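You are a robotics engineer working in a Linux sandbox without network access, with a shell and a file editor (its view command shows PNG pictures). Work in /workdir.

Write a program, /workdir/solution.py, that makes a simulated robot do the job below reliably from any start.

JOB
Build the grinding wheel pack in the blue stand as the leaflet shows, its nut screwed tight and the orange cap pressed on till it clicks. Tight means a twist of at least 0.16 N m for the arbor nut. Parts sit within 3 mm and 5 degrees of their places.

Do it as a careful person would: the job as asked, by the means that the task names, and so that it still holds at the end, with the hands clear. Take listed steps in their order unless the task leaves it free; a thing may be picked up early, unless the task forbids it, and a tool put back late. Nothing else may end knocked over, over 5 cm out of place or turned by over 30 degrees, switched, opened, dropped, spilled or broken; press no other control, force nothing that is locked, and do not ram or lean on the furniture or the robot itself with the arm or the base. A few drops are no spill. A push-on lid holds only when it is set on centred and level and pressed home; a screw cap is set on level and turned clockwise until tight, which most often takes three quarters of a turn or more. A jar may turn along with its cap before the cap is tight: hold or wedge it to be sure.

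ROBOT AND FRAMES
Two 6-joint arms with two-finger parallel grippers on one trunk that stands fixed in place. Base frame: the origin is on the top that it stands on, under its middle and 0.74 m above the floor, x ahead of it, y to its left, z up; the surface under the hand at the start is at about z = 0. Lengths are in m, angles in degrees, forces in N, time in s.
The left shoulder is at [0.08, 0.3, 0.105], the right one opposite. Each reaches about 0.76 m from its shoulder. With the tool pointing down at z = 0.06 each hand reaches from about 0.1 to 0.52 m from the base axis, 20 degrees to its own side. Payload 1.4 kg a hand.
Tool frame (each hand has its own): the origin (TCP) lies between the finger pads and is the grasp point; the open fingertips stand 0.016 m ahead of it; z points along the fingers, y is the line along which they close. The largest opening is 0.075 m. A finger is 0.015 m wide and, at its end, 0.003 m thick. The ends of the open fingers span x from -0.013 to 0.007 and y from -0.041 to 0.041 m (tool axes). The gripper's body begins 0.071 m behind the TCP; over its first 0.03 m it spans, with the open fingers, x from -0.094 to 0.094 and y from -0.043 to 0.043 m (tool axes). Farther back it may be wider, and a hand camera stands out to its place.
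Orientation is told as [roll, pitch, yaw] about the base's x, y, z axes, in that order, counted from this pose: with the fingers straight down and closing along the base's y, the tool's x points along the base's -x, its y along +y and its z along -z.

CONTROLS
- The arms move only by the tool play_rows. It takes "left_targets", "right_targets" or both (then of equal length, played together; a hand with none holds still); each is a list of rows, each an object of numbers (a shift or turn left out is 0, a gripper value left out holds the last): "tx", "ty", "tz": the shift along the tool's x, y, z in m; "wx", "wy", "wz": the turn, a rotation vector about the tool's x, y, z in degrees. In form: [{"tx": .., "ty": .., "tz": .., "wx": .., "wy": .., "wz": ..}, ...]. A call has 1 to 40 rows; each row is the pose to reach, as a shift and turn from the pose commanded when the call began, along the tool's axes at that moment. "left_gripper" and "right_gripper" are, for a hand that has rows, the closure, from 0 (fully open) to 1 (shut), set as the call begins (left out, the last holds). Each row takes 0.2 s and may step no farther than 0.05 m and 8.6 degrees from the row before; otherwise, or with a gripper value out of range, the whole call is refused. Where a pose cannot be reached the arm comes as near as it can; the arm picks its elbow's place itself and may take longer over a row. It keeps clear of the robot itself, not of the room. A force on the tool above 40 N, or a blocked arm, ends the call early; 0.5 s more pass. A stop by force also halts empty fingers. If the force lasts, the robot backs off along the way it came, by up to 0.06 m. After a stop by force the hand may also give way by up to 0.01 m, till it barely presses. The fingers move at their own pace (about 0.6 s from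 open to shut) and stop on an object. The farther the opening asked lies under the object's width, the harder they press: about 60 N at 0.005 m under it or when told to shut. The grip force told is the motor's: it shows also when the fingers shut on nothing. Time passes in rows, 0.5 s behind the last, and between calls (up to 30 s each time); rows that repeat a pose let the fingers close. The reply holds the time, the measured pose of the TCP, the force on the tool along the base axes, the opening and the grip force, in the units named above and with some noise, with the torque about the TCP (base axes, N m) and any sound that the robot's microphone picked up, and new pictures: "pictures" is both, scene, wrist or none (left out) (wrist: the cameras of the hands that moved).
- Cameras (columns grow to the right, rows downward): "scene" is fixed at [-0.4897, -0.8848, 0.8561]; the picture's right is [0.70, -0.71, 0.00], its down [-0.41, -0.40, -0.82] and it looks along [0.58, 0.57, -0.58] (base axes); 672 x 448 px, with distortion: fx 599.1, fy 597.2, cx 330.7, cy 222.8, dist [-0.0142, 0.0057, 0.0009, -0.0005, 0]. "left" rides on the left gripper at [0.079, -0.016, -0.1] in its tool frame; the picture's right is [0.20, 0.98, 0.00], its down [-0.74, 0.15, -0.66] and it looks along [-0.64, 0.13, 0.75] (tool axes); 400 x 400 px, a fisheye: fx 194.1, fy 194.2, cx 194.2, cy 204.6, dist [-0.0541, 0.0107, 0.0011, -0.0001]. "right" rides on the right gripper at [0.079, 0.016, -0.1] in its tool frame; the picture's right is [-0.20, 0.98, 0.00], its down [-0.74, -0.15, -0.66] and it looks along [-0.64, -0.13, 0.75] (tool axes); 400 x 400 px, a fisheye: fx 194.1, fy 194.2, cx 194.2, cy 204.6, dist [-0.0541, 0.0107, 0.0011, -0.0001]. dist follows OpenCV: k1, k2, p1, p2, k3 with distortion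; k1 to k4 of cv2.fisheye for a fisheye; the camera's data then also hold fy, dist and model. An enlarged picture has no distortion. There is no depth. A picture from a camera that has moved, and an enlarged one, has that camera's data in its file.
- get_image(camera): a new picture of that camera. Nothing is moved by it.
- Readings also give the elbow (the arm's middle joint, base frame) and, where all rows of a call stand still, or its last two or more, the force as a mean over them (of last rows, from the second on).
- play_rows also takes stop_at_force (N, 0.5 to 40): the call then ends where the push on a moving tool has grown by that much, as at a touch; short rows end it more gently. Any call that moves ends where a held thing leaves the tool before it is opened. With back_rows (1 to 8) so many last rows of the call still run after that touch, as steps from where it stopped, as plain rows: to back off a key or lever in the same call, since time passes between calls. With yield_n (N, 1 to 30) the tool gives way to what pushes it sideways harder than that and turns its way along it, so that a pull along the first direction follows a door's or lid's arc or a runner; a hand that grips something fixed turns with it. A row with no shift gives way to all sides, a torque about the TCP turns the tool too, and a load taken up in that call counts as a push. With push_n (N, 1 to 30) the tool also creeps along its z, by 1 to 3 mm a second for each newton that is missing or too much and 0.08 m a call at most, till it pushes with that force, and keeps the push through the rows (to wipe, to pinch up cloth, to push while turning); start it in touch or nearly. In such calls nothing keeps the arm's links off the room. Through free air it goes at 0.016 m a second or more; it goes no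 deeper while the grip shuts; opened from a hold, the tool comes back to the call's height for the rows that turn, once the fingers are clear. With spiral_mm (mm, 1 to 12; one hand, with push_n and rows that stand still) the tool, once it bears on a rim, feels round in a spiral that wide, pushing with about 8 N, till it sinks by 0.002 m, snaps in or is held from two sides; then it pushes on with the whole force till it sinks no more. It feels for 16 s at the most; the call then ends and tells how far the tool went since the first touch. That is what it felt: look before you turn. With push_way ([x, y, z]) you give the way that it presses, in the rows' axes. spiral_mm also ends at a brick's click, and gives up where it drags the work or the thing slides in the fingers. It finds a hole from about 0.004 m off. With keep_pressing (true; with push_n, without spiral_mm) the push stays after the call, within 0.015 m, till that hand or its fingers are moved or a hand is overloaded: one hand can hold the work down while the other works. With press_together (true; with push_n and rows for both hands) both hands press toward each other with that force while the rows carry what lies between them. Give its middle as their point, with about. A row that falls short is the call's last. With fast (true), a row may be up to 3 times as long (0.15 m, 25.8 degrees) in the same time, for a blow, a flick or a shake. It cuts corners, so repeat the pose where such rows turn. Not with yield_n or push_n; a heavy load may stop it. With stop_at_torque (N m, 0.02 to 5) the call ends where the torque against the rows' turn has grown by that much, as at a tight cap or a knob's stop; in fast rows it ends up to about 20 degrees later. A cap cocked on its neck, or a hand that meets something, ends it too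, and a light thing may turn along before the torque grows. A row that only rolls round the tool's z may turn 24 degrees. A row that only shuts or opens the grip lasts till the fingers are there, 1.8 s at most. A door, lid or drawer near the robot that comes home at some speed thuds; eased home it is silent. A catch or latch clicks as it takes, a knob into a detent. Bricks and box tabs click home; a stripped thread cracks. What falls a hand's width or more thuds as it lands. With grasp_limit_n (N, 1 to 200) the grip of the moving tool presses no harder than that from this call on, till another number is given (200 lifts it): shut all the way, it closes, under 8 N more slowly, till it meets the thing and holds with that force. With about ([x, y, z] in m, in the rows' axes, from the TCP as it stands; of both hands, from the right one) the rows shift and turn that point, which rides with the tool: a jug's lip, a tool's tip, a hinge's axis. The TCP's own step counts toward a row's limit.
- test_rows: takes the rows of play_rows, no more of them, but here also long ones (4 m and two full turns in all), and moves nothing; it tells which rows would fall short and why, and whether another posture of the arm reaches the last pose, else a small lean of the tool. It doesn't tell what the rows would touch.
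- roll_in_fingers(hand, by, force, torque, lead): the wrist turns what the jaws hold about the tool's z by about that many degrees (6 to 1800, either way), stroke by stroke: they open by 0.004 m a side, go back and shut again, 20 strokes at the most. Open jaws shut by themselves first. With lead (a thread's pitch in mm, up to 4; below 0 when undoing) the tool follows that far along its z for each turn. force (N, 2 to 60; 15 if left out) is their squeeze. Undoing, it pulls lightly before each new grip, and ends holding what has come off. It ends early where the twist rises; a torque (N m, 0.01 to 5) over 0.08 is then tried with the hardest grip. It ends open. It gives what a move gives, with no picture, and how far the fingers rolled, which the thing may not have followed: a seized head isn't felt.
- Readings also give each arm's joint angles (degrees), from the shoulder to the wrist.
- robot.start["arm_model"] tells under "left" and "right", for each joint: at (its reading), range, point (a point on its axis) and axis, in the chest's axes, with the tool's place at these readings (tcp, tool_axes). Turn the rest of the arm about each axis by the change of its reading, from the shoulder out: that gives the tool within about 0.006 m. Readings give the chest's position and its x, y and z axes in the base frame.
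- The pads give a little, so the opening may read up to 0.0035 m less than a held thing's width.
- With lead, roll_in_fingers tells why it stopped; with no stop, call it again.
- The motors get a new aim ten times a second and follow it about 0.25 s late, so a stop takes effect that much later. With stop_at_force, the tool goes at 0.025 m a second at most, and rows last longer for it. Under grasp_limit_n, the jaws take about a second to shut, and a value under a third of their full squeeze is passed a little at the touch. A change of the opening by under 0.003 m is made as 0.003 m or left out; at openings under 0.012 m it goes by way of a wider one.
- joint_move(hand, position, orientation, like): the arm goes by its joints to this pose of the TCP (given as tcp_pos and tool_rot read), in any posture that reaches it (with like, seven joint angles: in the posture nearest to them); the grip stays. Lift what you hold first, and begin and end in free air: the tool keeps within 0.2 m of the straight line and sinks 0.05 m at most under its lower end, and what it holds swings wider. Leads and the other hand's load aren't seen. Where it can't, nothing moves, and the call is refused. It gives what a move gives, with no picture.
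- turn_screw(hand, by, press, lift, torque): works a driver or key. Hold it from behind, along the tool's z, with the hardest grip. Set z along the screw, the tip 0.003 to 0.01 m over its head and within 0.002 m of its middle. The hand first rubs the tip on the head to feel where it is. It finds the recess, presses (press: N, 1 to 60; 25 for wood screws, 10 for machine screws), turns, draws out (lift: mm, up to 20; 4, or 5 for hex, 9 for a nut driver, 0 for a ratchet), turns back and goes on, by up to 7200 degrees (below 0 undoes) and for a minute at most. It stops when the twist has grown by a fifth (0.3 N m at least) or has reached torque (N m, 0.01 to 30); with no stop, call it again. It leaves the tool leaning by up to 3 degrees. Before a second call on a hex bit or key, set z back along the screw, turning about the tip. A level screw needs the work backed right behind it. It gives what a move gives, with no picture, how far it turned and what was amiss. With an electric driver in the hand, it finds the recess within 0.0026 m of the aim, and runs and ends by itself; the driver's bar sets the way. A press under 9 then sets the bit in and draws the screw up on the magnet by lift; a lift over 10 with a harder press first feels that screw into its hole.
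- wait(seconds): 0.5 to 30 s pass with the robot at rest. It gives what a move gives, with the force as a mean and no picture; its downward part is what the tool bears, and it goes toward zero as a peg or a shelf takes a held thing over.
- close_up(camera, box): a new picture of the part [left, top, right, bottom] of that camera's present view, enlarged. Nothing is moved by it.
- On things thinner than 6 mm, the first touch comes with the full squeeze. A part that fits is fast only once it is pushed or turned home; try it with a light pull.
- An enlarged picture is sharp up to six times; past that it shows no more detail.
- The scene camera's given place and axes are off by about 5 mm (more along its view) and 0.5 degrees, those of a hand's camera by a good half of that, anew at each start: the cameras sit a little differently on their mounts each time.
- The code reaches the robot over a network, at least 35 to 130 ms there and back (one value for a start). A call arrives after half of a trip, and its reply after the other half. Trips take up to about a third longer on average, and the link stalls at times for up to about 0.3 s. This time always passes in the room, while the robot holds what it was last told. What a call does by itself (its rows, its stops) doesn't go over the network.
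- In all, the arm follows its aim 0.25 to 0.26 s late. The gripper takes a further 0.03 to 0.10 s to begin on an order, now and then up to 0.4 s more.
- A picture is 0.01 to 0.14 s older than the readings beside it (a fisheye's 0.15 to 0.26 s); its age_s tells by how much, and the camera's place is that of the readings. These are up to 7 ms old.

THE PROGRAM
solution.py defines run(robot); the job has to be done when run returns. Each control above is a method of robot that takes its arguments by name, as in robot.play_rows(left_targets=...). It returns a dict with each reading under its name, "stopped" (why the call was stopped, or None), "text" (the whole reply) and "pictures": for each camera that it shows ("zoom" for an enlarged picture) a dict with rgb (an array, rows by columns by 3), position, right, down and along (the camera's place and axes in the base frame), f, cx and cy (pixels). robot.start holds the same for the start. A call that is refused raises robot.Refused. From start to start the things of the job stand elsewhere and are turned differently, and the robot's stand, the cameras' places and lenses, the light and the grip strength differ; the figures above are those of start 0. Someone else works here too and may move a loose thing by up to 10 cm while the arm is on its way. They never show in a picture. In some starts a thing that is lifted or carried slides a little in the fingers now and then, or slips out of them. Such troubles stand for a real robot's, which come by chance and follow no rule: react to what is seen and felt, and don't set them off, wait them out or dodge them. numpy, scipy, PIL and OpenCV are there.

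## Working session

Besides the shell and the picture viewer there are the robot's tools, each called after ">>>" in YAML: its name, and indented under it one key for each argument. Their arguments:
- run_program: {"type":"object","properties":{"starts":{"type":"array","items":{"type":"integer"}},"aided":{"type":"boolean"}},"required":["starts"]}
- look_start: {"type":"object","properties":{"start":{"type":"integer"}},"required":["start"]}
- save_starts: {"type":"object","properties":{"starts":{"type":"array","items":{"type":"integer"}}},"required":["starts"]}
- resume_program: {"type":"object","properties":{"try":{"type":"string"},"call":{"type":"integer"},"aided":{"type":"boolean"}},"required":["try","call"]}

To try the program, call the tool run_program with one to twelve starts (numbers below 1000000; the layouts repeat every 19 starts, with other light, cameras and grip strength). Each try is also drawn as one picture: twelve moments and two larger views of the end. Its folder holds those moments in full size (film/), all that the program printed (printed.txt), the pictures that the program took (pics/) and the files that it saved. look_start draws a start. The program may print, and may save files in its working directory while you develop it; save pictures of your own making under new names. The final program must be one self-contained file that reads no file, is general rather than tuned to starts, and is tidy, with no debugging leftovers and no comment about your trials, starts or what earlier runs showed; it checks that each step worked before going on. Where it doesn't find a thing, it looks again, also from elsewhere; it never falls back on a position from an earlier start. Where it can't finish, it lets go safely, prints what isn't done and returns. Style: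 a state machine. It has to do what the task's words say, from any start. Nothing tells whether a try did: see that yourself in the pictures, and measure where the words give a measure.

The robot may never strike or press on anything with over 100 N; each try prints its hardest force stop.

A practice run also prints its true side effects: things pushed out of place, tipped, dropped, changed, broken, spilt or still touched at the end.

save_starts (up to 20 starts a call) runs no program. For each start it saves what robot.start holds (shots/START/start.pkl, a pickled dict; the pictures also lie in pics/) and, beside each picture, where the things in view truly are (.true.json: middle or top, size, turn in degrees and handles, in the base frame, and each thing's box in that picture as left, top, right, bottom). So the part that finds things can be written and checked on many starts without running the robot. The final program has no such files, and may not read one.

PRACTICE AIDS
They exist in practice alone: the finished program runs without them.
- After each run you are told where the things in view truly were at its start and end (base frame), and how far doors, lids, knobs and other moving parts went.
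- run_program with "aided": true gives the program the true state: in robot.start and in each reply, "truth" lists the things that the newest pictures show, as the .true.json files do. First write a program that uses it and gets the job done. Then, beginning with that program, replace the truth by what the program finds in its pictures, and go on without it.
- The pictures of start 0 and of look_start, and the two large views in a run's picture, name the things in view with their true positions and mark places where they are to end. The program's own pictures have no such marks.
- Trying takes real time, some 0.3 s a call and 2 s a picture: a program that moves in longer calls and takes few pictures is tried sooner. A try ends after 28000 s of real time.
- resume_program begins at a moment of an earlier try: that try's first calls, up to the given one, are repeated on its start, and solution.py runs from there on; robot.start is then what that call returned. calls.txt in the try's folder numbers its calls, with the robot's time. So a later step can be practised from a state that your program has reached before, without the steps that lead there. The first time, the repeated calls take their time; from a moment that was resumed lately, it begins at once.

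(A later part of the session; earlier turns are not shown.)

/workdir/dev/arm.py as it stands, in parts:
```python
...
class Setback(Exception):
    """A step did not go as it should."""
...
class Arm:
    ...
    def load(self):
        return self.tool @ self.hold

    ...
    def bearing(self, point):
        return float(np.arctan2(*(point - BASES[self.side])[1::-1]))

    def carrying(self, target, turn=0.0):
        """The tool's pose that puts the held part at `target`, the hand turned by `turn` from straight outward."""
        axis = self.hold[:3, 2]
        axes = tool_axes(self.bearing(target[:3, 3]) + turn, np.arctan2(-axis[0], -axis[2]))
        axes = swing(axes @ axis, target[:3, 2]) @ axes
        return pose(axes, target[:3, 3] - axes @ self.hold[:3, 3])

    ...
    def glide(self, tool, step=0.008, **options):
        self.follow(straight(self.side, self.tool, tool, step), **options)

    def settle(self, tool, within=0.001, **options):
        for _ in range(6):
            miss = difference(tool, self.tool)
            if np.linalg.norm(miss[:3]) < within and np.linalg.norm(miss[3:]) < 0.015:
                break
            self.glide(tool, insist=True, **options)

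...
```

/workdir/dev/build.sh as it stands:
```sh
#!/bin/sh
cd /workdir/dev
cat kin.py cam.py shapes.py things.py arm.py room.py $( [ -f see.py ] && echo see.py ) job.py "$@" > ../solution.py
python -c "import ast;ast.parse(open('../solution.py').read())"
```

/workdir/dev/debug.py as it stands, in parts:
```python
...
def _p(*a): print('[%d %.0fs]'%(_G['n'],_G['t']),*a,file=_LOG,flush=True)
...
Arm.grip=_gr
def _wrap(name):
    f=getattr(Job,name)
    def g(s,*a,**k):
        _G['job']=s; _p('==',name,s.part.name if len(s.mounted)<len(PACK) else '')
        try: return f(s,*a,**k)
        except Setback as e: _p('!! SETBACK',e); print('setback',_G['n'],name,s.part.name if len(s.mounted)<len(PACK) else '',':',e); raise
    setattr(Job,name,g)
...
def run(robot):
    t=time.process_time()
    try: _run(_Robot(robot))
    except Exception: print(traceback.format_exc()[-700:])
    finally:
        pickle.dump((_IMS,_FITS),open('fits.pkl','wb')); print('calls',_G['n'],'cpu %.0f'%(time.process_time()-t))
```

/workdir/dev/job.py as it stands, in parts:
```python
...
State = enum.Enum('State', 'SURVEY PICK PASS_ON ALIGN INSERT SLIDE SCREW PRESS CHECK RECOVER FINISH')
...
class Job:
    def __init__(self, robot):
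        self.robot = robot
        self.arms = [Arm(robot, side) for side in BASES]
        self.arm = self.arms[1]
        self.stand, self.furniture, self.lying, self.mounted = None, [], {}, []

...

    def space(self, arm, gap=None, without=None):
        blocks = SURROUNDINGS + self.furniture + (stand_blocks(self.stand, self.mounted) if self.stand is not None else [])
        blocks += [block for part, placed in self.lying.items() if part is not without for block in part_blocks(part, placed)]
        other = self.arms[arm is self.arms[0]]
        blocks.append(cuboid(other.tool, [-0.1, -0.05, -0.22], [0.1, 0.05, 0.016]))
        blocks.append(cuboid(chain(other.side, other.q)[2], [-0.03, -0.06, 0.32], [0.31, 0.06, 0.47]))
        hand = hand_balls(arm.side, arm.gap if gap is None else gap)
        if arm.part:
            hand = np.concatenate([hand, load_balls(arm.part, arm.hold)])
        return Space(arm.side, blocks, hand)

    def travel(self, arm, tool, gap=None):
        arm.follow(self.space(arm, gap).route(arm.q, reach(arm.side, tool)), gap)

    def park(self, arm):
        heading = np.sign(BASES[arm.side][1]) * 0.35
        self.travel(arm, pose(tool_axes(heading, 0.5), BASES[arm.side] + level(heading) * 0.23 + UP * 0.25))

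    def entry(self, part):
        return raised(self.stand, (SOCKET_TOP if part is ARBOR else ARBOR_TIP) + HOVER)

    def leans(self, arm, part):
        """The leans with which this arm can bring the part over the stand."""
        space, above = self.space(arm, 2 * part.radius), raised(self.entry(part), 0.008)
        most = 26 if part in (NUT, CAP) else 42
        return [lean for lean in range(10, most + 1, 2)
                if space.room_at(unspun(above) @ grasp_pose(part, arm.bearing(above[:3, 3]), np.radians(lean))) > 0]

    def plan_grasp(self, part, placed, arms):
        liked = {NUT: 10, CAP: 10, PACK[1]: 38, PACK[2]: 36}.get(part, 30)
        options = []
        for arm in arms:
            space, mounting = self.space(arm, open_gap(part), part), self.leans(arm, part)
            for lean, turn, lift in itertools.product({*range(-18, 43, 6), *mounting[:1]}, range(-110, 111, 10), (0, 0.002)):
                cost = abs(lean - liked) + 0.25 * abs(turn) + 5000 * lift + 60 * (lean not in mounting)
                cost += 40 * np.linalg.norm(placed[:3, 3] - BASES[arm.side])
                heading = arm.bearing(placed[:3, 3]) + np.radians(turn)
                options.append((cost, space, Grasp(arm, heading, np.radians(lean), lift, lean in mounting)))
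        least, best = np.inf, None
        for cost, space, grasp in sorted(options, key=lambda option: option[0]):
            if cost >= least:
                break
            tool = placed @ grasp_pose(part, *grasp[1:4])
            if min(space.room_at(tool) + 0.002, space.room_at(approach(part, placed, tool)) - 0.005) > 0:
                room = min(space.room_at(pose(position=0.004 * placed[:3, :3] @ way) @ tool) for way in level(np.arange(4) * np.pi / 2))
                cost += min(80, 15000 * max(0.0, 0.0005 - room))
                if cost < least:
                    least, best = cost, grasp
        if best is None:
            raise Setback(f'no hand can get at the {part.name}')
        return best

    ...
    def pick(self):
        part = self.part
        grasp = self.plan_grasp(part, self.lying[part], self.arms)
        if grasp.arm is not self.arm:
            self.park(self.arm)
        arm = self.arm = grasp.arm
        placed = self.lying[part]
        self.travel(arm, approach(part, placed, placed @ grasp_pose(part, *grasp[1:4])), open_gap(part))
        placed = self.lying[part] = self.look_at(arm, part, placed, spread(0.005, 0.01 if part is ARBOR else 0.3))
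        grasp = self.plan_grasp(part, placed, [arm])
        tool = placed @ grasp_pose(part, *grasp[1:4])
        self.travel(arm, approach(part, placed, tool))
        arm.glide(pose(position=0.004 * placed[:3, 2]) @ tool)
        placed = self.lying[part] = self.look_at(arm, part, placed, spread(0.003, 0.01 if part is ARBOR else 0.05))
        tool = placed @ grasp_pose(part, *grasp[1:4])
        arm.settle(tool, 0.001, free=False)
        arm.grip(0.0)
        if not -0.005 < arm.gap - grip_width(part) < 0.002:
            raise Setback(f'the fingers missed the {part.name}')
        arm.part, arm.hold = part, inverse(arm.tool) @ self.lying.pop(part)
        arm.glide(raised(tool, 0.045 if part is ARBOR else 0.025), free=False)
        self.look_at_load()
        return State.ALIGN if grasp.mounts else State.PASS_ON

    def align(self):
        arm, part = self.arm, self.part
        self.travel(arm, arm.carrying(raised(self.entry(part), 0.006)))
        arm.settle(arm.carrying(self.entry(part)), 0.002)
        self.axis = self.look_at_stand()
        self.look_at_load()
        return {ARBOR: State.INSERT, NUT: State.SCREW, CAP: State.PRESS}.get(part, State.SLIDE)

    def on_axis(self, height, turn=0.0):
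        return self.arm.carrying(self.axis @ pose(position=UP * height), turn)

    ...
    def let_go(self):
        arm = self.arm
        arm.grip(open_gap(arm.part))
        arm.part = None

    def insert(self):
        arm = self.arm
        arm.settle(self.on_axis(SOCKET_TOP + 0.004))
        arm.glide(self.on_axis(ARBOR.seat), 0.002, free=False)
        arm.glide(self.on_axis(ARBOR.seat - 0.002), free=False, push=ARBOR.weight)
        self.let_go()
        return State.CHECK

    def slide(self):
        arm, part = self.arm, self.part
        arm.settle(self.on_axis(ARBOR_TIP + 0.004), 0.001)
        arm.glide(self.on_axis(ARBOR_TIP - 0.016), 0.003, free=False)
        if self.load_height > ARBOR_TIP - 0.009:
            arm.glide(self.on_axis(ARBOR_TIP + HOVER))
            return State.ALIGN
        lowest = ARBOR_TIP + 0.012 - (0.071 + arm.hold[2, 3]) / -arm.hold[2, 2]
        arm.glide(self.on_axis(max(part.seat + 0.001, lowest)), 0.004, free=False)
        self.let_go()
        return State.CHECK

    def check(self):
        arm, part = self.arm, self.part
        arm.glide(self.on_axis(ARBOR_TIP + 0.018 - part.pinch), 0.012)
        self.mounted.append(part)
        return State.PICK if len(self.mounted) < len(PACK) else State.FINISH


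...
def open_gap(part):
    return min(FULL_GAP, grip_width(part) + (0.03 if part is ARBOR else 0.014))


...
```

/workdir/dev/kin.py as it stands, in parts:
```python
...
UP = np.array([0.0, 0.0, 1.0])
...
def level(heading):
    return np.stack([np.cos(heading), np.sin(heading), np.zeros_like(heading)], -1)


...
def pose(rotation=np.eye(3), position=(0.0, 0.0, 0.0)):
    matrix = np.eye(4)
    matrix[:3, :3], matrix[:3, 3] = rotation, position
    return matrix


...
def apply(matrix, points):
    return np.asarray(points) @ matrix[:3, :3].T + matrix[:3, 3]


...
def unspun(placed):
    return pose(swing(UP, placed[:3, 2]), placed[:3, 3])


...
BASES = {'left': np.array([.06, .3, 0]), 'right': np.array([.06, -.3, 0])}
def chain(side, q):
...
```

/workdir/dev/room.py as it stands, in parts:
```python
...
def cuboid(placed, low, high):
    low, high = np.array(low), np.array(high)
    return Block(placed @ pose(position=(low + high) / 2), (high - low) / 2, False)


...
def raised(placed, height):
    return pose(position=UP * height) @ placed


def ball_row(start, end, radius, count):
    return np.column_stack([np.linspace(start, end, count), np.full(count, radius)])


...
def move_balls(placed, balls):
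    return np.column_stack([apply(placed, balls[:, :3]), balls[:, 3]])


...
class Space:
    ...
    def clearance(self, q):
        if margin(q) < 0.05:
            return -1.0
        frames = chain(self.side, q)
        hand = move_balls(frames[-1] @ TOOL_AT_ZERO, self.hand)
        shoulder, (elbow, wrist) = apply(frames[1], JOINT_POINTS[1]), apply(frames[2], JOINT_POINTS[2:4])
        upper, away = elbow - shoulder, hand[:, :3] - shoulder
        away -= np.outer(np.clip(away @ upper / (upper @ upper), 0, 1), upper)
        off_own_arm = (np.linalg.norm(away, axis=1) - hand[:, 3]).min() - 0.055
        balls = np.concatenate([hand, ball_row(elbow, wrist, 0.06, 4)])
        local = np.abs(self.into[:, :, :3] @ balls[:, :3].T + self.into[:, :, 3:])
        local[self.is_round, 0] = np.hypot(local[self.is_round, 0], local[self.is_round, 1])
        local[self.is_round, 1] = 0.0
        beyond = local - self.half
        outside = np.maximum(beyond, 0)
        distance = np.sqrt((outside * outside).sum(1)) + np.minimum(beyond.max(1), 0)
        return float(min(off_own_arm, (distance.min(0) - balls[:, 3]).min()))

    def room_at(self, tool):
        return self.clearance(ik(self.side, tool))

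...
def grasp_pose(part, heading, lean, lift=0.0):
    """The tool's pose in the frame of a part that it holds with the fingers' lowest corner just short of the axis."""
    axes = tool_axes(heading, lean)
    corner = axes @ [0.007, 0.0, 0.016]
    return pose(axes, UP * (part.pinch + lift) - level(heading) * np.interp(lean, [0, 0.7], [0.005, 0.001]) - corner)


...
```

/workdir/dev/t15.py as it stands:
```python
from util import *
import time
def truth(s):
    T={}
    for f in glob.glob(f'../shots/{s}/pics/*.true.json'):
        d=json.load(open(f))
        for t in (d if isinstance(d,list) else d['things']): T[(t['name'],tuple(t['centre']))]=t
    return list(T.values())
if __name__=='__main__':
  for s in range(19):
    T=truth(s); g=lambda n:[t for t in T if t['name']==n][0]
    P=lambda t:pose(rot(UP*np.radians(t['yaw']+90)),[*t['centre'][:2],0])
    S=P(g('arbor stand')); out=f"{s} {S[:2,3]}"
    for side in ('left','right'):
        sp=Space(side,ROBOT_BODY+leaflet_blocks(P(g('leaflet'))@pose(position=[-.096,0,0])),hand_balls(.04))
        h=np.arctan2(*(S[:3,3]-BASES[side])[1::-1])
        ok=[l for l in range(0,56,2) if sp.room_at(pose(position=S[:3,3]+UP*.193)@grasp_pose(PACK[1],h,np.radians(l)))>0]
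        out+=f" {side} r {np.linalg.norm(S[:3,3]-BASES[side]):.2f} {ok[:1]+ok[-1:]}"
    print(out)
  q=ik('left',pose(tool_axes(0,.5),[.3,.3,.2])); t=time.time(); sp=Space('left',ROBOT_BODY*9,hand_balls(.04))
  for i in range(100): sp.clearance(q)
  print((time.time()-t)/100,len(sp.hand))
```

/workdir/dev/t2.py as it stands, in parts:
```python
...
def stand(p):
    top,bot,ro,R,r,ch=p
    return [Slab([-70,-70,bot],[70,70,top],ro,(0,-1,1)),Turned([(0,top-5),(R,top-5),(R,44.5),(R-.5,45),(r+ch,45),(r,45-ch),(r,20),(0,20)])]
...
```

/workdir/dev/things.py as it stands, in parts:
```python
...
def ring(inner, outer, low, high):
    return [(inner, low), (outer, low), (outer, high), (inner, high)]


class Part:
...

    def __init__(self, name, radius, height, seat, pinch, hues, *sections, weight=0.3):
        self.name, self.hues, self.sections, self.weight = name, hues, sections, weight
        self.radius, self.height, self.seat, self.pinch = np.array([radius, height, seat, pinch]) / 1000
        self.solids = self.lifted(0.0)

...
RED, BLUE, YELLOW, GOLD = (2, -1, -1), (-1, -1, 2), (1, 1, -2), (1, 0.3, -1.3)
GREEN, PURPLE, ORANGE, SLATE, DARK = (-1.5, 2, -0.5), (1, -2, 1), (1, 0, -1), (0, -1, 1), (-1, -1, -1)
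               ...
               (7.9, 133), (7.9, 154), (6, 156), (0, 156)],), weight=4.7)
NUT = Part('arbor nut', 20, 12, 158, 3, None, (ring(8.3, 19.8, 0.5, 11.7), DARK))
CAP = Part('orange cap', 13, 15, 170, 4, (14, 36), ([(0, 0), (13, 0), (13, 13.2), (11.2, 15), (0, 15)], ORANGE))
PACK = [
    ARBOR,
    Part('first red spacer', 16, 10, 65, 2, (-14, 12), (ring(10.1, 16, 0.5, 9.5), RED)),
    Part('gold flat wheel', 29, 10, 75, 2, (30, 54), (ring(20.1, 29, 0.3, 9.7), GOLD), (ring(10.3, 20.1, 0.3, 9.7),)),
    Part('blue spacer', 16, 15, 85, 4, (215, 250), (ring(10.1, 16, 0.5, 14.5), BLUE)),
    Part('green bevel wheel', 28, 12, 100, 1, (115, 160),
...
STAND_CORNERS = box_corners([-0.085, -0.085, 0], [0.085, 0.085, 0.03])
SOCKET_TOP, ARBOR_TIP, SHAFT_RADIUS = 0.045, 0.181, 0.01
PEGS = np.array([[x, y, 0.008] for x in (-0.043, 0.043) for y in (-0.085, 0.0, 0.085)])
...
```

```bash
cd /workdir; cat runs/011*/log.txt | cut -c1-200 | tail -75
```

```text
[26 38s]   fit#8 stand m 0.88 at [277.9 106.  -14.6] tilt 2.1 moved [ 13.9 -22.8 -14.6  -2.    0.8  -1.6] 
[27 42s]     move r 12 miss [-1.8 -1.8  0.  -0.6  0.5 -0.1] lead [-0.7  0.7 -1.1  0.4 -1.2 -0.9] F [-5.1 -2.1 -5.1] T [0.0, -0.11, -0.05] z 210.0
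[28 42s]   fit#9 other m 0.63 at [ 208.3 -101.7  210. ] tilt 160.5 moved [ 0.   0.1 -0.  -0.  -0.1  0. ] 
[29 42s]   fit#10 stand m 0.84 at [261.8 132.2  -5.7] tilt 1.1 moved [-5.2  0.5 -5.7  0.2  1.1  0.1] 
[30 46s]     move r 6 miss [-0.1  1.3 -1.   0.1 -0.2  0.1] lead [ 0.3 -0.9  0.9  1.2  1.   0.7] F [3.7 2.5 3.7] T [0.1, 0.02, 0.08] z 199.0
[31 46s]   fit#11 stand m 0.87 at [267.1 132.7  -0.2] tilt 0.3 moved [-1.1 -0.6 -0.2  0.2  0.2  0.4] 
[32 49s]     move r 8 miss [-0.9  0.   1.   0.4  0.2  0.4] lead [-0.6  1.2 -1.4 -1.2 -0.5 -0.7] F [-3.2 -3.  -3. ] T [-0.12, 0.09, -0.09] z 221.0
[33 49s]   fit#12 stand m 0.91 at [272.1 132.7  -1. ] tilt 0.1 moved [ 4.1 -0.3 -1.   0.1  0.1 -0.2] 
[34 52s]     move r 3 miss [ 0.7  0.2  1.8  0.4 -0.6  0.1] lead [-0.7  1.8 -2.   1.7  0.9 -0.6] F [-4.7 -8.9 -7.3] T [0.13, 0.06, -0.04] z 201.8
[35 52s]   fit#13 stand m 0.92 at [268.5 132.3   0.3] tilt 0.1 moved [ 1.2 -0.3  0.3  0.   0.1  0.1] 
[37 58s]     move r 22 miss [-0.4  1.3 -0.4  0.7 -0.2 -1.4] lead [-0.6 -0.7  0.8  1.3 -1.2 -0.7] F [3.4 0.1 4.7] T [-0.1, -0.08, -0.07] z 249.6
[37 58s] left [ 1.1  0.7 -1.3  0.6  0.5  3. ] [-2.6  1.9  0.   0.3  0.1  0.1]
[37 58s] right [ 1.1 -0.3 -0.9 -2.1 -0.3 -2.1] [ 3.5 -0.8 -1.1  0.6  0.5  0. ]
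[37 58s] stand vs truth [1.4 0.7 0.  0.  0.  1.3]
[37 58s] == pick arbor
[37 58s]   grasp right turn 0 lean 30 lift 0 True
[38 61s]     move r 8 miss [-0.4  2.6 -0.8  1.   0.6  1.1] lead [ 0.7  0.8  1.1 -1.5  0.8 -0. ] F [ 1.1 -2.   2.6] T [0.05, 0.15, 0.06] z 206.5
[39 61s]   fit#14 arbor m 0.59 at [ 371.  -191.6    5.9] tilt 0.4 moved [ 8.   3.4 -3.1 -0.3 -0.2  0. ] | vs truth [ 7.7  3.8 -3.1] tilt 0
[39 61s]   grasp right turn 0 lean 30 lift 0 True
[40 62s]     move r 1 miss [ 0.7  0.7  1.8  0.1 -0.2  0.4] lead [ 0.6  0.9 -1.2 -1.6  1.2  0.8] F [-4.1 -3.4 -4.5] T [0.01, 0.09, 0.07] z 206.0
[41 66s]     move r 11 miss [ 1.3  1.  -0.9 -0.   0.1  0. ] lead [-0.3 -0.4  1.2 -1.3  1.   0.5] F [2.7 0.4 4. ] T [0.06, 0.14, 0.04] z 121.3
[42 66s]   fit#15 arbor m 0.54 at [ 371.  -191.4    5.1] tilt 0.7 moved [ 0.   0.2 -0.8 -0.3  0.6 -0. ] | vs truth [ 8.5  4.4 -3.9] tilt 0
[43 67s]     move r 1 miss [-0.3  0.1 -0.8 -0.1  0.1  0.1] lead [ 0.   0.9  1.1 -1.4  1.   0.6] F [-0.4 -0.6  3.3] T [0.02, 0.12, 0.08] z 116.7
[44 69s]     grip (0.0,) gap 19.2 57.7
[45 72s]     move r 6 miss [-1.4 -0.7 -0.6  0.1  0.3 -0.5] lead [-0.5  1.  -1.6  1.1  1.1 -0.9] F [-5.9 -1.1 -8.5] T [0.15, -0.01, -0.02] z 161.8
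[46 72s]   fit#16 arbor m 0.68 at [ 367.1 -194.1   50.7] tilt 2.5 moved [-1.4 -0.4  0.9 -0.8  1.2 -0. ] | vs truth [ 8.8  5.1 -3.4] tilt 1
[46 72s] == align arbor
[47 76s]     move r 13 miss [-2.3 -0.1  2.5  0.3  0.1  0.1] lead [ 0.4  1.7 -1.6  1.4 -1.  -0.6] F [ -3.6 -10.9 -11.3] T [0.03, -0.05, -0.04] z 176.6
[48 77s]     move r 2 miss [ 0.4  0.4 -1.6 -0.2  0.2 -0.2] lead [-0.6  1.3  1.3 -1.6  0.9 -0.8] F [-0.6  2.3 -0.6] T [-0.1, 0.16, -0.02] z 166.5
[49 77s]   fit#17 stand m 0.77 at [267.4 134.    0.2] tilt 0.2 moved [ 0.   1.2  0.2  0.1  0.1 -0.2] 
[50 77s]   fit#18 arbor m 0.75 at [267.2 132.4  54. ] tilt 0.1 moved [-0.1 -0.4 -1.4  0.2 -0.1 -0. ] | vs truth [ 3.3  2.4 -0. ] tilt 1
[50 77s] == insert arbor
[51 79s]     move r 1 miss [ 0.5  0.3 -3.3 -0.2  0.   0.1] lead [-0.6  0.5  0.8 -1.2 -1.1 -0.6] F [ 0.7  4.2 -0.4] T [-0.15, 0.0, -0.09] z 158.4
[52 80s]     move r 1 miss [-0.2 -0.1  0.8 -0.1  0.   0. ] lead [-0.1 -0.9 -1.2  1.  -0.6  0.6] F [-2.3 -4.9 -9.2] T [0.02, -0.08, 0.05] z 162.5
[53 84s]     move r 13 miss [-0.   0.4  0.9 -0.   0.1 -0.1] lead [-0.1 -1.4  1.4 -1.7 -0.3  0.4] F [5.6 9.1 1.5] T [-0.24, 0.11, 0.01] z 138.6
[54 86s]     move r 1 miss [ 0.5 -0.6  2.  -0.  -0.  -0.1] lead [-0.2  0.3  2.6  0.6 -0.3 -0.6] F [2.9 7.1 5. ] T [-0.23, 0.08, -0.03] z 137.7
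[55 88s]     grip (0.05,) gap 50.2 0.0
[55 88s] == check arbor
[56 91s]     move r 7 miss [ 1.7  0.4  1.2  0.3 -0.3 -0. ] lead [-0.5  1.4 -1.2  1.4 -1.2 -0.5] F [-6.2 -9.6 -7.6] T [0.05, -0.11, -0.05] z 217.9
[56 91s] == pick first red spacer
[56 91s]   grasp right turn 0 lean 36 lift 0 True
[57 95s]     move r 13 miss [ 0.5 -1.4  0.  -0.6 -0.4  0.6] lead [-0.5 -0.6  1.  -1.5  0.8  0.5] F [1.9 2.2 1.9] T [-0.07, 0.13, 0.09] z 60.1
[58 95s]   fit#19 first red spacer m 0.89 at [ 247.9 -137.7    5.5] tilt 0.1 moved [ 6.9  2.3 -2.5 -0.1 -0.1 -0. ] | vs truth [ 6.9  2.4 -2.5] tilt 0
[58 95s]   grasp right turn 0 lean 36 lift 0.002 True
[59 96s]     move r 1 miss [-0.7 -1.1 -2.2 -0.6  0.1  0.4] lead [-0.6  0.6 -1.5 -1.4  0.2  1. ] F [-4.5 -1.4 -3. ] T [-0.08, 0.12, 0.02] z 57.4
[60 98s]     move r 4 miss [ 1.  -0.5  0.1 -0.2  0.1 -0.1] lead [-0.4  0.3  1.3 -1.7 -1.2  0.9] F [-1.1  1.4  4.4] T [-0.15, 0.04, -0.03] z 30.7
[61 98s]   fit#20 first red spacer m 0.85 at [ 248.1 -137.3    5.9] tilt 0.2 moved [ 0.2  0.3  0.4  0.2 -0.1  0. ] | vs truth [ 7.1  2.7 -2.1] tilt 0
[62 100s]     move r 1 miss [-0.9  0.1 -1.1  0.1  0.2  0.1] lead [ 0.5 -0.2  1.1 -1.5 -0.9  0.8] F [1.1 1.  1.7] T [-0.17, 0.04, 0.0] z 25.8
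[63 101s]     move r 1 miss [-0.9  0.1 -1.1  0.2  0.2  0. ] lead [ 0.6 -0.4 -1.5  0.4  1.2 -0.1] F [ 0.2 -1.2 -2.5] T [0.07, 0.0, -0.01] z 25.9
[64 102s]     move r 1 miss [ 0.2  0.4  0.6  0.1 -0.1  0.1] lead [ 0.5  0.5 -1.4  1.3  1.2 -0.5] F [-2.5 -4.5 -3. ] T [0.13, -0.02, 0.01] z 27.6
[65 104s]     grip (0.0,) gap 30.4 57.8
[66 106s]     move r 4 miss [ 0.2 -0.2 -0.9 -0.1 -0.1  0.1] lead [-0.  -0.7 -1.6  1.6  0.8 -0.1] F [ 0.3 -0.1 -4.6] T [0.11, -0.02, 0.05] z 51.1
[67 106s]   fit#21 first red spacer m 0.84 at [ 247.6 -138.4   30.1] tilt 0.3 moved [-0.6 -0.5  0.7  0.1 -0.1 -0. ] | vs truth [ 6.5  2.6 -1.9] tilt 0
[67 106s] == align first red spacer
[68 110s]     move r 14 miss [-0.4 -1.1  5.7  0.8 -0.4 -0.8] lead [ 0.4  1.7 -1.6  1.6 -0.5  0.1] F [-3.9 -9.3 -7.3] T [0.07, -0.07, 0.04] z 225.7
[69 112s]     move r 2 miss [ 0.3  1.6 -2.2 -0.   0.  -0. ] lead [-0.5  1.4  1.  -1.2 -1.1 -0.6] F [-1.8  0.1  2.3] T [-0.12, 0.01, -0.09] z 211.8
[70 113s]     move r 1 miss [-0.4 -1.4 -3.6 -0.6  0.4 -0.1] lead [-0.4 -1.4 -0.5  1.1 -1.  -0.7] F [-1.4  0.5 -3.3] T [0.06, -0.05, -0.06] z 210.4
[71 115s]     move r 1 miss [-0.4  1.3  1.1  0.3  0.1  0.1] lead [ 0.1 -1.5 -1.1 -1.4 -0.4 -0.8] F [-0.6 -1.2 -3. ] T [-0.09, 0.09, -0.06] z 215.1
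[72 115s]   fit#22 stand m 0.78 at [266.4 133.2   0.2] tilt 0.5 moved [-1.   0.4  0.2  0.1  0.5  0. ] 
[73 115s]   fit#23 first red spacer m 0.91 at [266.6 133.7 194.3] tilt 0.2 moved [-0.3 -0.4  0.2 -0.1  0.   0. ] | vs truth [ 1.6 -0.3  1.3] tilt 0
[73 115s] == slide first red spacer
[74 117s]     move r 2 miss [ 0.1  0.9 -2.4 -0.6 -0.   0.1] lead [-0.6 -2.1  1.7 -1.9 -1.4 -0.6] F [3.3 7.7 4.7] T [-0.15, -0.02, -0.09] z 203.6
[75 118s]     move r 1 miss [-0.3  1.1 -1.5  0.1  0.   0.3] lead [-0.6 -2.1  1.2 -1.3 -1.2  0.5] F [2.9 8.4 5. ] T [-0.11, -0.03, -0.01] z 204.6
[76 119s]     move r 1 miss [ 0.2  0.8  0.7  0.3 -0.1  0.1] lead [-0.6 -1.5 -1.4  1.6  0.7  0.6] F [-1.  -0.7 -4.8] T [0.14, -0.02, 0.09] z 206.8
[77 121s]     move r 1 miss [ 0.9 -1.1  1.6  0.   0.   0. ] lead [-0.4 -0.7 -1.   1.2  1.1  0.7] F [-2.9 -4.2 -4.9] T [0.08, -0.01, 0.06] z 207.6
[78 122s]     move r 1 miss [-0.6  0.1 -0.9 -0.1  0.1  0.2] lead [ 0.4 -0.8  1.  -1.4  1.2  0.8] F [3.6 4.9 4.1] T [-0.1, 0.09, 0.13] z 205.2
[79 124s]     move r 1 miss [ 1.1  1.3  3.4  0.6 -0.3 -0.1] lead [ 0.  -0.4 -0.6 -0.2  1.2  0.8] F [-2.3 -3.9 -4.2] T [0.03, 0.04, 0.09] z 209.5
[80 126s]     move r 8 miss [ 0.6  0.7 -2.1 -0.2 -0.  -0.2] lead [ 0.4 -2.   1.2 -1.4  0.9  0.4] F [4.3 8.3 5. ] T [-0.08, 0.05, 0.07] z 184.0
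[81 132s]     move r 21 miss [-1.8  0.9  7.6  0.8 -0.6  0.5] lead [ 0.1  1.1  1.1 -1.4 -1.3 -0.5] F [0.8 0.9 2.2] T [-0.13, -0.02, -0.09] z 110.5
[82 134s]     grip (np.float64(0.046),) gap 45.4 0.0
[82 134s] == check first red spacer
[83 137s]     move r 9 miss [-1.2 -0.7 -2.4 -0.1  0.2  0.2] lead [-0.6  1.8 -2.1  1.9 -0.8  0.8] F [-4.4 -8.4 -7.1] T [0.05, -0.13, 0.0] z 215.6
[83 137s] == pick gold flat wheel
[83 137s]   grasp right turn 0 lean 36 lift 0 True
[83 137s] !! SETBACK there is no free way
```

```bash
cd /workdir/dev; python - <<'E'
s=open('job.py').read()
s=s.replace("heading = np.sign(BASES[arm.side][1]) * 0.35","heading = np.sign(BASES[arm.side][1]) * 0.9")
s=s.replace("arm.settle(self.on_axis(ARBOR_TIP + 0.004), 0.001)","arm.settle(self.on_axis(ARBOR_TIP + 0.004), 0.0015, 0.003)")
s=s.replace("arm.settle(self.on_axis(SOCKET_TOP + 0.004))","arm.settle(self.on_axis(SOCKET_TOP + 0.005), 0.001, 0.003)")
s=s.replace("        arm.settle(arm.carrying(self.entry(part)), 0.002)\n","        arm.glide(arm.carrying(self.entry(part)))\n")
s=s.replace("arm.settle(tool, 0.001, free=False)","arm.settle(tool, 0.0015, 0.001, free=False)")
s+='''
'''
s=s.replace('''    def check(self):''','''    def screw(self):
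        return State.FINISH

    def check(self):''')
open('job.py','w').write(s)
s=open('arm.py').read()
s=s.replace("def settle(self, tool, within=0.001, **options):","def settle(self, tool, across, upright, **options):").replace("if np.linalg.norm(miss[:3]) < within and","if np.hypot(*miss[:2]) < across and abs(miss[2]) < upright and")
open('arm.py','w').write(s)
s=open('debug.py').read()
s=s.replace("def _wrap(name):",'''import io, zlib, base64
_STATES={}
_CLS={c.__name__:c for c in list(globals().values()) if isinstance(c,type) and c.__module__==Job.__module__}
class _Pk(pickle.Pickler):
    def persistent_id(s,o):
        if isinstance(o,Part): return ('part',PACK.index(o))
        if isinstance(o,_Robot): return ('robot',0)
        if isinstance(o,type) and _CLS.get(o.__name__) is o: return ('cls',o.__name__)
        if isinstance(o,np.ndarray) and o.size>50000: return ('none',0)
def _dump(job):
    b=io.BytesIO(); _Pk(b).dump(job); return base64.b64encode(zlib.compress(b.getvalue())).decode()
def _undump(txt,robot):
    u=pickle.Unpickler(io.BytesIO(zlib.decompress(base64.b64decode(txt))))
    class U(pickle.Unpickler):
        def persistent_load(s,p): return {'part':lambda:PACK[p[1]],'robot':lambda:robot,'cls':lambda:_CLS[p[1]],'none':lambda:None}[p[0]]()
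    return U(io.BytesIO(zlib.decompress(base64.b64decode(txt)))).load()
def _wrap(name):''')
s=s.replace("        _G['job']=s; _p(","        _STATES[_G['n']]=(name,_dump(s))\n        _G['job']=s; _p(")
s=s.replace("        pickle.dump((_IMS,_FITS)","        pickle.dump(_STATES,open('states.pkl','wb')); pickle.dump((_IMS,_FITS)")
open('debug.py','w').write(s)
open('mkres.py','w').write('''import sys,pickle,glob
d=sorted(glob.glob(f'/workdir/runs/{sys.argv[1]}'))[-1]; S=pickle.load(open(d+'/states.pkl','rb')); n=int(sys.argv[2]); name,txt=S[n]
open('res.py','w').write(f"""
def _run(robot):
    _G['n']={n}
    job=_undump({txt!r},robot); state=State[{name.upper()!r}]
    if hasattr(job,'work'): return job.work(state)
    while state is not State.FINISH: state=getattr(job,state.name.lower())()
""")
print(d,n,name)
''')
E
./build.sh debug.py shim.py
cat > t19.py <<'E'
from t15 import *
for s in range(19):
    T=truth(s); out=[]
    for t in T:
        if t['name'] in('leaflet','duster','wheel board','spacer board'): continue
        r=min(np.hypot(*(np.array(t['centre'])-b)[:2]) for b in BASES.values())
        out.append('%s %d%s'%(t['name'][:3] if 'nut' not in t['name'] else 'nut',r*100,'/%d'%t['tilt'] if t['tilt']>2 else ''))
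    print(s,' '.join(out))
E
python t19.py
```

```text
0 arb 31 gri 31 red 34 gol 40 blu 41 gre 30 red 17/27 pur 25 bra 43 nut 17 thr 23
1 arb 37 gri 30 red 20 gol 31 blu 17 gre 31 red 40 pur 12 yel 22 bra 40/13 nut 45 thr 30
2 arb 29 gri 32 red 36 gol 26 blu 19 gre 34 red 27 pur 17 yel 41 bra 12 nut 47 thr 24
3 arb 26 gri 32 red 24 gol 19 blu 41 gre 34 red 39/22 pur 11 yel 41 bra 34 nut 42 thr 17
4 arb 27 gri 35 red 24 gol 20 blu 34/29 gre 33 red 28 pur 23 yel 28 bra 54 nut 41 thr 14
5 arb 28 gri 32 red 22 gol 17 blu 41/23 gre 33 red 48 pur 31 yel 18 bra 28 nut 24 thr 22/28
6 arb 27 gri 28 red 32/17 gol 37 blu 9/17 gre 26 red 30/17 pur 44 yel 38 bra 15 nut 14 thr 21
7 arb 35 gri 30 gol 13 blu 36 gre 28 red 24 pur 47 yel 24/29 bra 38 nut 13 thr 14
8 arb 33 gri 31 red 28 gol 14 blu 30 gre 30 red 41 pur 30 yel 14 bra 33 nut 37 thr 15
9 arb 31 gri 31 red 17 gol 36 blu 28 gre 32 red 19 pur 22/19 yel 22 bra 42 nut 33/18 thr 35/29
10 arb 28 gri 35 red 45 gol 33 blu 36 gre 33 red 21 pur 26/18 yel 30 bra 43/20 nut 40 thr 21
11 arb 26 gri 35 red 13 gol 40 blu 17 gre 33 red 41 pur 20 yel 33 bra 20 nut 53
12 arb 37 gri 30 red 42 gol 15 blu 19/17 gre 31 red 36 pur 34 yel 20/22 bra 44 nut 25 thr 39
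13 arb 33 gri 31 gol 22 blu 20 gre 32 red 20 pur 25 yel 18 bra 13 nut 37 thr 25
14 arb 23 gri 29 red 37 gol 27 blu 16 gre 26 red 29 pur 15 yel 35 bra 35 nut 17 thr 19
15 arb 35 gri 30 red 39 gol 24 blu 25 gre 29 red 20 pur 18 yel 28 bra 33 nut 46 thr 16
16 arb 26 gri 36 red 20/18 gol 22 blu 23 gre 33 red 35 pur 29 yel 39/19 bra 44/15 nut 46 thr 13
17 arb 35 gri 29 red 44 gol 15 blu 34 gre 30 red 37/19 pur 44 yel 42 bra 31 nut 23 thr 33
18 arb 29 gri 32 red 17 gol 25 blu 53 gre 34 red 26 pur 10 yel 40 bra 33 nut 43 thr 27
```

```bash
cd /workdir/dev; python - <<'E'
s=open('room.py').read()
s=s.replace('''        balls = np.concatenate([hand, ball_row(elbow, wrist, 0.06, 4)])
''','''        return min(off_own_arm, self.distance(np.concatenate([hand, ball_row(elbow, wrist, 0.06, 4)])))

    def distance(self, balls):
''').replace("return float(min(off_own_arm, (distance.min(0) - balls[:, 3]).min()))","return float((distance.min(0) - balls[:, 3]).min())")
open('room.py','w').write(s)
s=open('job.py').read()
s=s.replace("self.stand, self.furniture, self.lying, self.mounted = None, [], {}, []","self.stand, self.furniture, self.boards, self.lying, self.mounted = None, [], [], {}, []")
s=s.replace("""            for lean, turn, lift in itertools.product({*range(-18, 43, 6), *mounting[:1]}, range(-110, 111, 10), (0, 0.002)):""",
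"""            lifts = np.arange(0, part.height - part.pinch - 0.0035, 0.002)
            for lean, turn, lift in itertools.product({*range(-24, 43, 6), *mounting[:1]}, range(-110, 111, 10), lifts):""")
s=s.replace('''    def align(self):''','''    def plan_rest(self, part):
        """A free place where the holding arm can lay the part down and an arm can take it up for mounting."""
        giver, giving = self.arm, self.space(self.arm, open_gap(part))
        spots = [pose(position=(x, self.stand[1, 3] + y, 0)) for x in np.arange(0.1, 0.46, 0.02) for y in np.arange(-0.46, 0.47, 0.02)]
        spots += [pose(position=apply(board, [0, y, BOARD_TOP])) for board in self.boards for y in (-0.0425, 0.0425)]
        rim = np.column_stack([level(np.arange(12) * np.pi / 6) * (part.radius + 0.02) + UP * 0.003, np.full(12, 0.002)])
        spots = [spot for spot in spots if giving.distance(move_balls(spot, np.concatenate([rim, rim * [0.4, 0.4, 1, 1]]))) > 0]
        options = []
        for taker in self.arms:
            taking = self.space(taker, open_gap(part), alone=True)
            for lean, spot in itertools.product(self.leans(taker, part)[::3], spots):
                span = np.linalg.norm(spot[:3, 3] - BASES[taker.side])
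                cost = abs(lean - part.lean) + 200 * abs(span - 0.32) + 30 * np.linalg.norm(spot[:3, 3] - giver.load[:3, 3])
                options.append((cost, taking, spot, spot @ grasp_pose(part, taker.bearing(spot[:3, 3]), np.radians(lean))))
        for _, taking, spot, tool in sorted(options, key=lambda option: option[0]):
            if taking.room_at(raised(tool, 0.01)) > 0.006:
                for turn in np.radians([0, 30, -30, 60, -60]):
                    if giving.room_at(giver.carrying(raised(spot, 0.015), turn)) > 0.008:
                        return spot, turn
        raise Setback(f'there is no place to lay the {part.name} down')

    def pass_on(self):
        arm, part = self.arm, self.arm.part
        spot, turn = self.plan_rest(part)
        self.travel(arm, arm.carrying(raised(spot, 0.025), turn))
        arm.glide(arm.carrying(raised(spot, -0.002), turn), 0.004, free=False)
        self.let_go()
        self.lying[part] = spot
        arm.glide(raised(arm.tool, 0.035), free=False)
        return State.PICK

    def align(self):''')
s=s.replace("def space(self, arm, gap=None, without=None):","def space(self, arm, gap=None, without=None, alone=False):")
s=s.replace('''        blocks.append(cuboid(other.tool, [-0.1, -0.05, -0.22], [0.1, 0.05, 0.016]))
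        blocks.append(cuboid(chain(other.side, other.q)[2], [-0.03, -0.06, 0.32], [0.31, 0.06, 0.47]))
''','''        if not alone:
            blocks.append(cuboid(other.tool, [-0.1, -0.05, -0.22], [0.1, 0.05, 0.016]))
            blocks.append(cuboid(chain(other.side, other.q)[2], [-0.03, -0.06, 0.32], [0.31, 0.06, 0.47]))
''').replace("        if arm.part:\n            hand","        if arm.part and not alone:\n            hand")
s=s.replace("self.space(arm, 2 * part.radius), raised","self.space(arm, 2 * part.radius, alone=True), raised").replace("self.space(arm, open_gap(part), part), self.leans","self.space(arm, open_gap(part), part, alone=True), self.leans")
s=s.replace("        liked = {NUT: 10, CAP: 10, PACK[1]: 38, PACK[2]: 36}.get(part, 30)\n","").replace("abs(lean - liked)","abs(lean - part.lean)")
s=s.replace("most = 26 if part in (NUT, CAP) else 42","most = 30 if part in (NUT, CAP) else 42")
s=s.replace("""        return [lean for lean in range(10, most + 1, 2)
                if space.room_at(unspun(above) @ grasp_pose(part, arm.bearing(above[:3, 3]), np.radians(lean))) > 0]""",
"""        headings = arm.bearing(above[:3, 3]) + np.array([-0.6, 0.6] if part is NUT else [0.0])
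        return [lean for lean in range(10, most + 1, 2)
                if all(space.room_at(unspun(above) @ grasp_pose(part, heading, np.radians(lean))) > 0 for heading in headings)]""")
open('job.py','w').write(s)
s=open('things.py').read()
s=s.replace("*sections, weight=0.3):\n        self.name, self.hues, self.sections, self.weight = name, hues, sections, weight","*sections, weight=0.3, lean=30):\n        self.name, self.hues, self.sections, self.weight, self.lean = name, hues, sections, weight, lean")
s=s.replace("65, 2, (-14, 12), (ring(10.1, 16, 0.5, 9.5), RED))","65, 2, (-14, 12), (ring(10.1, 16, 0.5, 9.5), RED), lean=38)").replace("(ring(10.3, 20.1, 0.3, 9.7),))","(ring(10.3, 20.1, 0.3, 9.7),), lean=36)")
s=s.replace("11.7), DARK))","11.7), DARK), lean=24)").replace("(0, 15)], ORANGE))","(0, 15)], ORANGE), lean=10)")
s=s.replace("SOCKET_TOP, ARBOR_TIP, SHAFT_RADIUS = 0.045, 0.181, 0.01","SOCKET_TOP, ARBOR_TIP, SHAFT_RADIUS, BOARD_TOP = 0.045, 0.181, 0.01, 0.008")
open('things.py','w').write(s)
s=open('shim.py').read()
s=s.replace("    C=Calib","    s.boards=[P(T['wheel board'][0]),P(T['spacer board'][0])]\n    C=Calib")
open('shim.py','w').write(s)
E
./build.sh debug.py shim.py
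```

```text
(no output)
```

>>> run_program:
  starts: [3,15]
  aided: true

```text
start 3: the program ran to its end; ended at 316 s after 164 calls; force stops 0; side effects: none; picture: runs/012_start3/film.png
truly, at the start (base frame, m): arbor stand middle [0.266, 0.132, 0.023], turned -90.0 degrees; grinding arbor middle [0.363, -0.195, 0.087], turned -90.0 degrees; red spacer middle [0.241, -0.14, 0.013], turned 16.0 degrees; gold flat wheel middle [0.254, 0.256, 0.013], turned 78.0 degrees; blue spacer middle [0.404, 0.06, 0.008], turned -7.0 degrees; green bevel wheel middle [0.363, 0.455, 0.014], turned -90.0 degrees; red spacer middle [0.415, -0.121, 0.01], turned 169.0 degrees; purple cup wheel middle [0.171, 0.345, 0.009], turned -14.0 degrees; yellow spacer middle [0.454, -0.186, 0.011], turned 42.0 degrees; brass washer middle [0.4, 0.379, 0.012], turned -17.0 degrees; arbor nut middle [0.457, 0.463, 0.006], turned 55.0 degrees; thread cap middle [0.071, -0.126, 0.008], turned 157.0 degrees; wheel board middle [0.32, 0.37, 0.007], turned -90.0 degrees; spacer board middle [0.32, -0.11, 0.015], turned -90.0 degrees; leaflet middle [0.578, 0.103, 0.133], turned -96.0 degrees; duster middle [0.286, 0.642, 0.023], its own corners [[0.331, 0.68, 0.001], [0.387, 0.584, 0.002], [0.283, 0.656, 0.058], [0.262, 0.745, 0.001]], 23% lying open
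truly, at the end (base frame, m): arbor stand middle [0.266, 0.132, 0.023], turned -90.0 degrees; grinding arbor middle [0.266, 0.132, 0.103], turned -44.0 degrees; red spacer middle [0.265, 0.133, 0.07], turned 41.0 degrees; gold flat wheel middle [0.265, 0.133, 0.08], turned 31.0 degrees; blue spacer middle [0.266, 0.132, 0.093], turned 9.0 degrees; green bevel wheel middle [0.266, 0.133, 0.106], turned -157.0 degrees; red spacer middle [0.266, 0.132, 0.117], turned -141.0 degrees; purple cup wheel middle [0.171, 0.345, 0.009], turned -14.0 degrees; yellow spacer middle [0.454, -0.186, 0.011], turned 42.0 degrees; brass washer middle [0.4, 0.379, 0.012], turned -17.0 degrees; arbor nut middle [0.457, 0.463, 0.006], turned 55.0 degrees; thread cap middle [0.071, -0.126, 0.008], turned 157.0 degrees; wheel board middle [0.32, 0.37, 0.007], turned -90.0 degrees; duster middle [0.286, 0.642, 0.023], its own corners [[0.331, 0.68, 0.001], [0.387, 0.584, 0.002], [0.283, 0.656, 0.058], [0.262, 0.745, 0.001]], 23% lying open
setback 164 pick purple cup wheel : the purple cup wheel is not where it was expected
ine 1105, in run
    try: _run(_Robot(robot))
         ~~~~^^^^^^^^^^^^^^^
  File "solution.py", line 1014, in run
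    state = getattr(job, state.name.lower())()
  File "solution.py", line 1091, in g
    try: return f(s,*a,**k)
                ~^^^^^^^^^^
  File "solution.py", line 907, in pick
    placed = self.lying[part] = self.look_at(arm, part, placed, spread(0.003, 0.01 if part is ARBOR else 0.05))
                                ~~~~~~~~~~~~^^^^^^^^^^^^^^^^^^^^^^^^^^^^^^^^^^^^^^^^^^^^^^^^^^^^^^^^^^^^^^^^^^^
  File "solution.py", line 877, in look_at
    raise Setback(f'the {part.name} is not where it was expected')
<run_path>.Setback: the purple cup wheel is not where it was expected

calls 164 cpu 12

start 15: the program ran to its end; ended at 381 s after 199 calls; force stops 0; side effects: none; picture: runs/012_start15/film.png
truly, at the start (base frame, m): arbor stand middle [0.297, 0.033, 0.023], turned -88.0 degrees; grinding arbor middle [0.363, -0.295, 0.087], turned -90.0 degrees; red spacer middle [0.458, -0.275, 0.005], turned -28.0 degrees; gold flat wheel middle [0.289, 0.206, 0.013], turned -168.0 degrees; blue spacer middle [0.282, -0.185, 0.016], turned -101.0 degrees; green bevel wheel middle [0.354, 0.338, 0.014], turned -92.0 degrees; red spacer middle [0.227, -0.415, 0.005], turned -70.0 degrees; purple cup wheel middle [0.232, 0.361, 0.017], turned -21.0 degrees; yellow spacer middle [0.254, -0.088, 0.019], turned 14.0 degrees; brass washer middle [0.357, 0.454, 0.004], turned 174.0 degrees; arbor nut middle [0.527, 0.308, 0.006], turned 37.0 degrees; thread cap middle [0.087, -0.138, 0.008], turned -150.0 degrees; wheel board middle [0.309, 0.254, 0.007], turned -92.0 degrees; spacer board middle [0.32, -0.21, 0.015], turned -90.0 degrees; duster middle [0.286, 0.542, 0.023], its own corners [[0.331, 0.58, 0.001], [0.387, 0.484, 0.002], [0.283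, 0.556, 0.058], [0.262, 0.645, 0.001]], 23% lying open; leaflet middle [0.574, 0.04, 0.133], turned -90.0 degrees
truly, at the end (base frame, m): arbor stand middle [0.297, 0.033, 0.023], turned -88.0 degrees; grinding arbor middle [0.297, 0.033, 0.103], turned -38.0 degrees; red spacer middle [0.297, 0.033, 0.07], turned 24.0 degrees; gold flat wheel middle [0.297, 0.033, 0.08], turned 166.0 degrees; blue spacer middle [0.297, 0.033, 0.093], turned -84.0 degrees; green bevel wheel middle [0.297, 0.033, 0.106], turned -147.0 degrees; red spacer middle [0.297, 0.033, 0.117], turned 40.0 degrees; purple cup wheel middle [0.297, 0.033, 0.131], turned -107.0 degrees; yellow spacer middle [0.297, 0.033, 0.139], turned 20.0 degrees; brass washer middle [0.357, 0.454, 0.004], turned 174.0 degrees; arbor nut middle [0.527, 0.308, 0.006], turned 37.0 degrees; thread cap middle [0.087, -0.138, 0.008], turned -150.0 degrees; duster middle [0.286, 0.542, 0.023], its own corners [[0.331, 0.58, 0.001], [0.387, 0.484, 0.002], [0.283, 0.556, 0.058], [0.262, 0.645, 0.001]], 23% lying open; wheel board middle [0.309, 0.254, 0.007], turned -92.0 degrees; spacer board middle [0.32, -0.21, 0.015], turned -90.0 degrees
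setback 199 pick brass washer : the brass washer is not where it was expected
py", line 1105, in run
    try: _run(_Robot(robot))
         ~~~~^^^^^^^^^^^^^^^
  File "solution.py", line 1014, in run
    state = getattr(job, state.name.lower())()
  File "solution.py", line 1091, in g
    try: return f(s,*a,**k)
                ~^^^^^^^^^^
  File "solution.py", line 902, in pick
    placed = self.lying[part] = self.look_at(arm, part, placed, spread(0.005, 0.01 if part is ARBOR else 0.3))
                                ~~~~~~~~~~~~^^^^^^^^^^^^^^^^^^^^^^^^^^^^^^^^^^^^^^^^^^^^^^^^^^^^^^^^^^^^^^^^^^
  File "solution.py", line 877, in look_at
    raise Setback(f'the {part.name} is not where it was expected')
<run_path>.Setback: the brass washer is not where it was expected

calls 199 cpu 12
```

```bash
cd /workdir; for r in 012_start3 012_start15; do grep -E "fit#|grasp|==" runs/$r/log.txt | cut -c1-190 | tail -14; echo; done; python - <<'E'
import pickle,cv2,numpy as np
ims=[]
for r,k in (('012_start3',4),('012_start15',12)):
    I,F=pickle.load(open(f'/workdir/runs/{r}/fits.pkl','rb')); ims+=[cv2.imdecode(i,1) for i in I[-k:]]
cv2.imwrite('/tmp/a.png',np.vstack([np.hstack(ims[i:i+4]) for i in range(0,16,4)]))
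E
```

```text
[142 272s]   fit#39 second red spacer m 0.92 at [ 418.3 -114.4    3.2] tilt 21.0 moved [ 3.3  6.6 -1.8 -0.5 21.  -0.9] | vs truth [ 5.1  6.6 -2.2] tilt 21
[142 272s]   grasp right turn -10 lean 30 lift 0.0 True
[145 277s]   fit#40 second red spacer m 0.87 at [ 417.8 -114.     4.1] tilt 21.5 moved [-0.5  0.4  0.9 -0.3  0.5  0.1] | vs truth [ 4.6  7.1 -1.2] tilt 21
[149 282s]   fit#41 second red spacer m 0.88 at [ 418.5 -113.1   28.7] tilt 21.9 moved [-0.9  1.   0.5  0.3  0.5 -0.1] | vs truth [ 4.3  6.9 -1.7] tilt 22
[149 282s] == align second red spacer
[152 288s]   fit#42 stand m 0.82 at [267.2 132.9   0.8] tilt 0.4 moved [ 0.4  0.2  0.8 -0.   0.4 -0.1] 
[153 288s]   fit#43 second red spacer m 0.94 at [265.  133.7 192.5] tilt 0.3 moved [ 0.2  0.2 -0.1 -0.1 -0.1  0. ] | vs truth [ 2.  -0.3  1.5] tilt 1
[153 288s] == slide second red spacer
[157 298s] == check second red spacer
[158 301s] == pick purple cup wheel
[158 301s]   grasp left turn 40 lean 0 lift 0.0 False
[161 311s]   fit#44 purple cup wheel m 0.41 at [167.8 352.    7.6] tilt 11.4 moved [-3.2  7.   7.1 11.3 -1.6 -0.2] | vs truth [-3.4  5.3  7. ] tilt 0
[161 311s]   grasp left turn 30 lean -6 lift 0.0 False
[164 316s]   fit#45 purple cup wheel m 0.35 at [168.3 352.1   8. ] tilt 11.9 moved [ 0.5  0.1  0.4  0.3 -0.7 -0.1] | vs truth [-3.   5.4  7.4] tilt 0

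[174 331s] == pick yellow spacer
[174 331s]   grasp right turn 0 lean 30 lift 0.0 True
[177 342s]   fit#49 yellow spacer m 0.91 at [254.2 -90.1   8.9] tilt 0.3 moved [ 0.2 -2.1  0.9  0.3  0.1 -0. ] | vs truth [ 0.2 -2.1  0.9] tilt 0
[177 342s]   grasp right turn 0 lean 30 lift 0.0 True
[180 345s]   fit#50 yellow spacer m 0.86 at [255.5 -90.4   9.5] tilt 0.5 moved [ 1.3 -0.4  0.6  0.2 -0.2 -0. ] | vs truth [ 1.5 -2.5  1.5] tilt 0
[187 355s]   fit#51 yellow spacer m 0.88 at [254.  -92.7  31.5] tilt 0.2 moved [-0.1 -0.4 -0.1 -0.1 -0.1 -0. ] | vs truth [ 1.1 -2.7  1.5] tilt 1
[187 355s] == align yellow spacer
[190 360s]   fit#52 stand m 0.78 at [301.   29.8  -0. ] tilt 0.3 moved [ 0.7 -0.5 -0.   0.3  0.   0.2] 
[191 360s]   fit#53 yellow spacer m 0.90 at [300.4  30.  190.1] tilt 0.4 moved [-0.   0.   0.1  0.   0.   0. ] | vs truth [ 3.5 -4.   1.1] tilt 1
[191 360s] == slide yellow spacer
[195 370s] == check yellow spacer
[196 372s] == pick brass washer
[196 372s]   grasp left turn 0 lean 30 lift 0.0 True
[199 381s]   fit#54 brass washer m 0.14 at [361.1 460.1  -1.6] tilt 32.8 moved [ 4.1  6.1 -1.6 -2.9 32.6  0.9] | vs truth [ 6.2  6.3 -2.2] tilt 0
```

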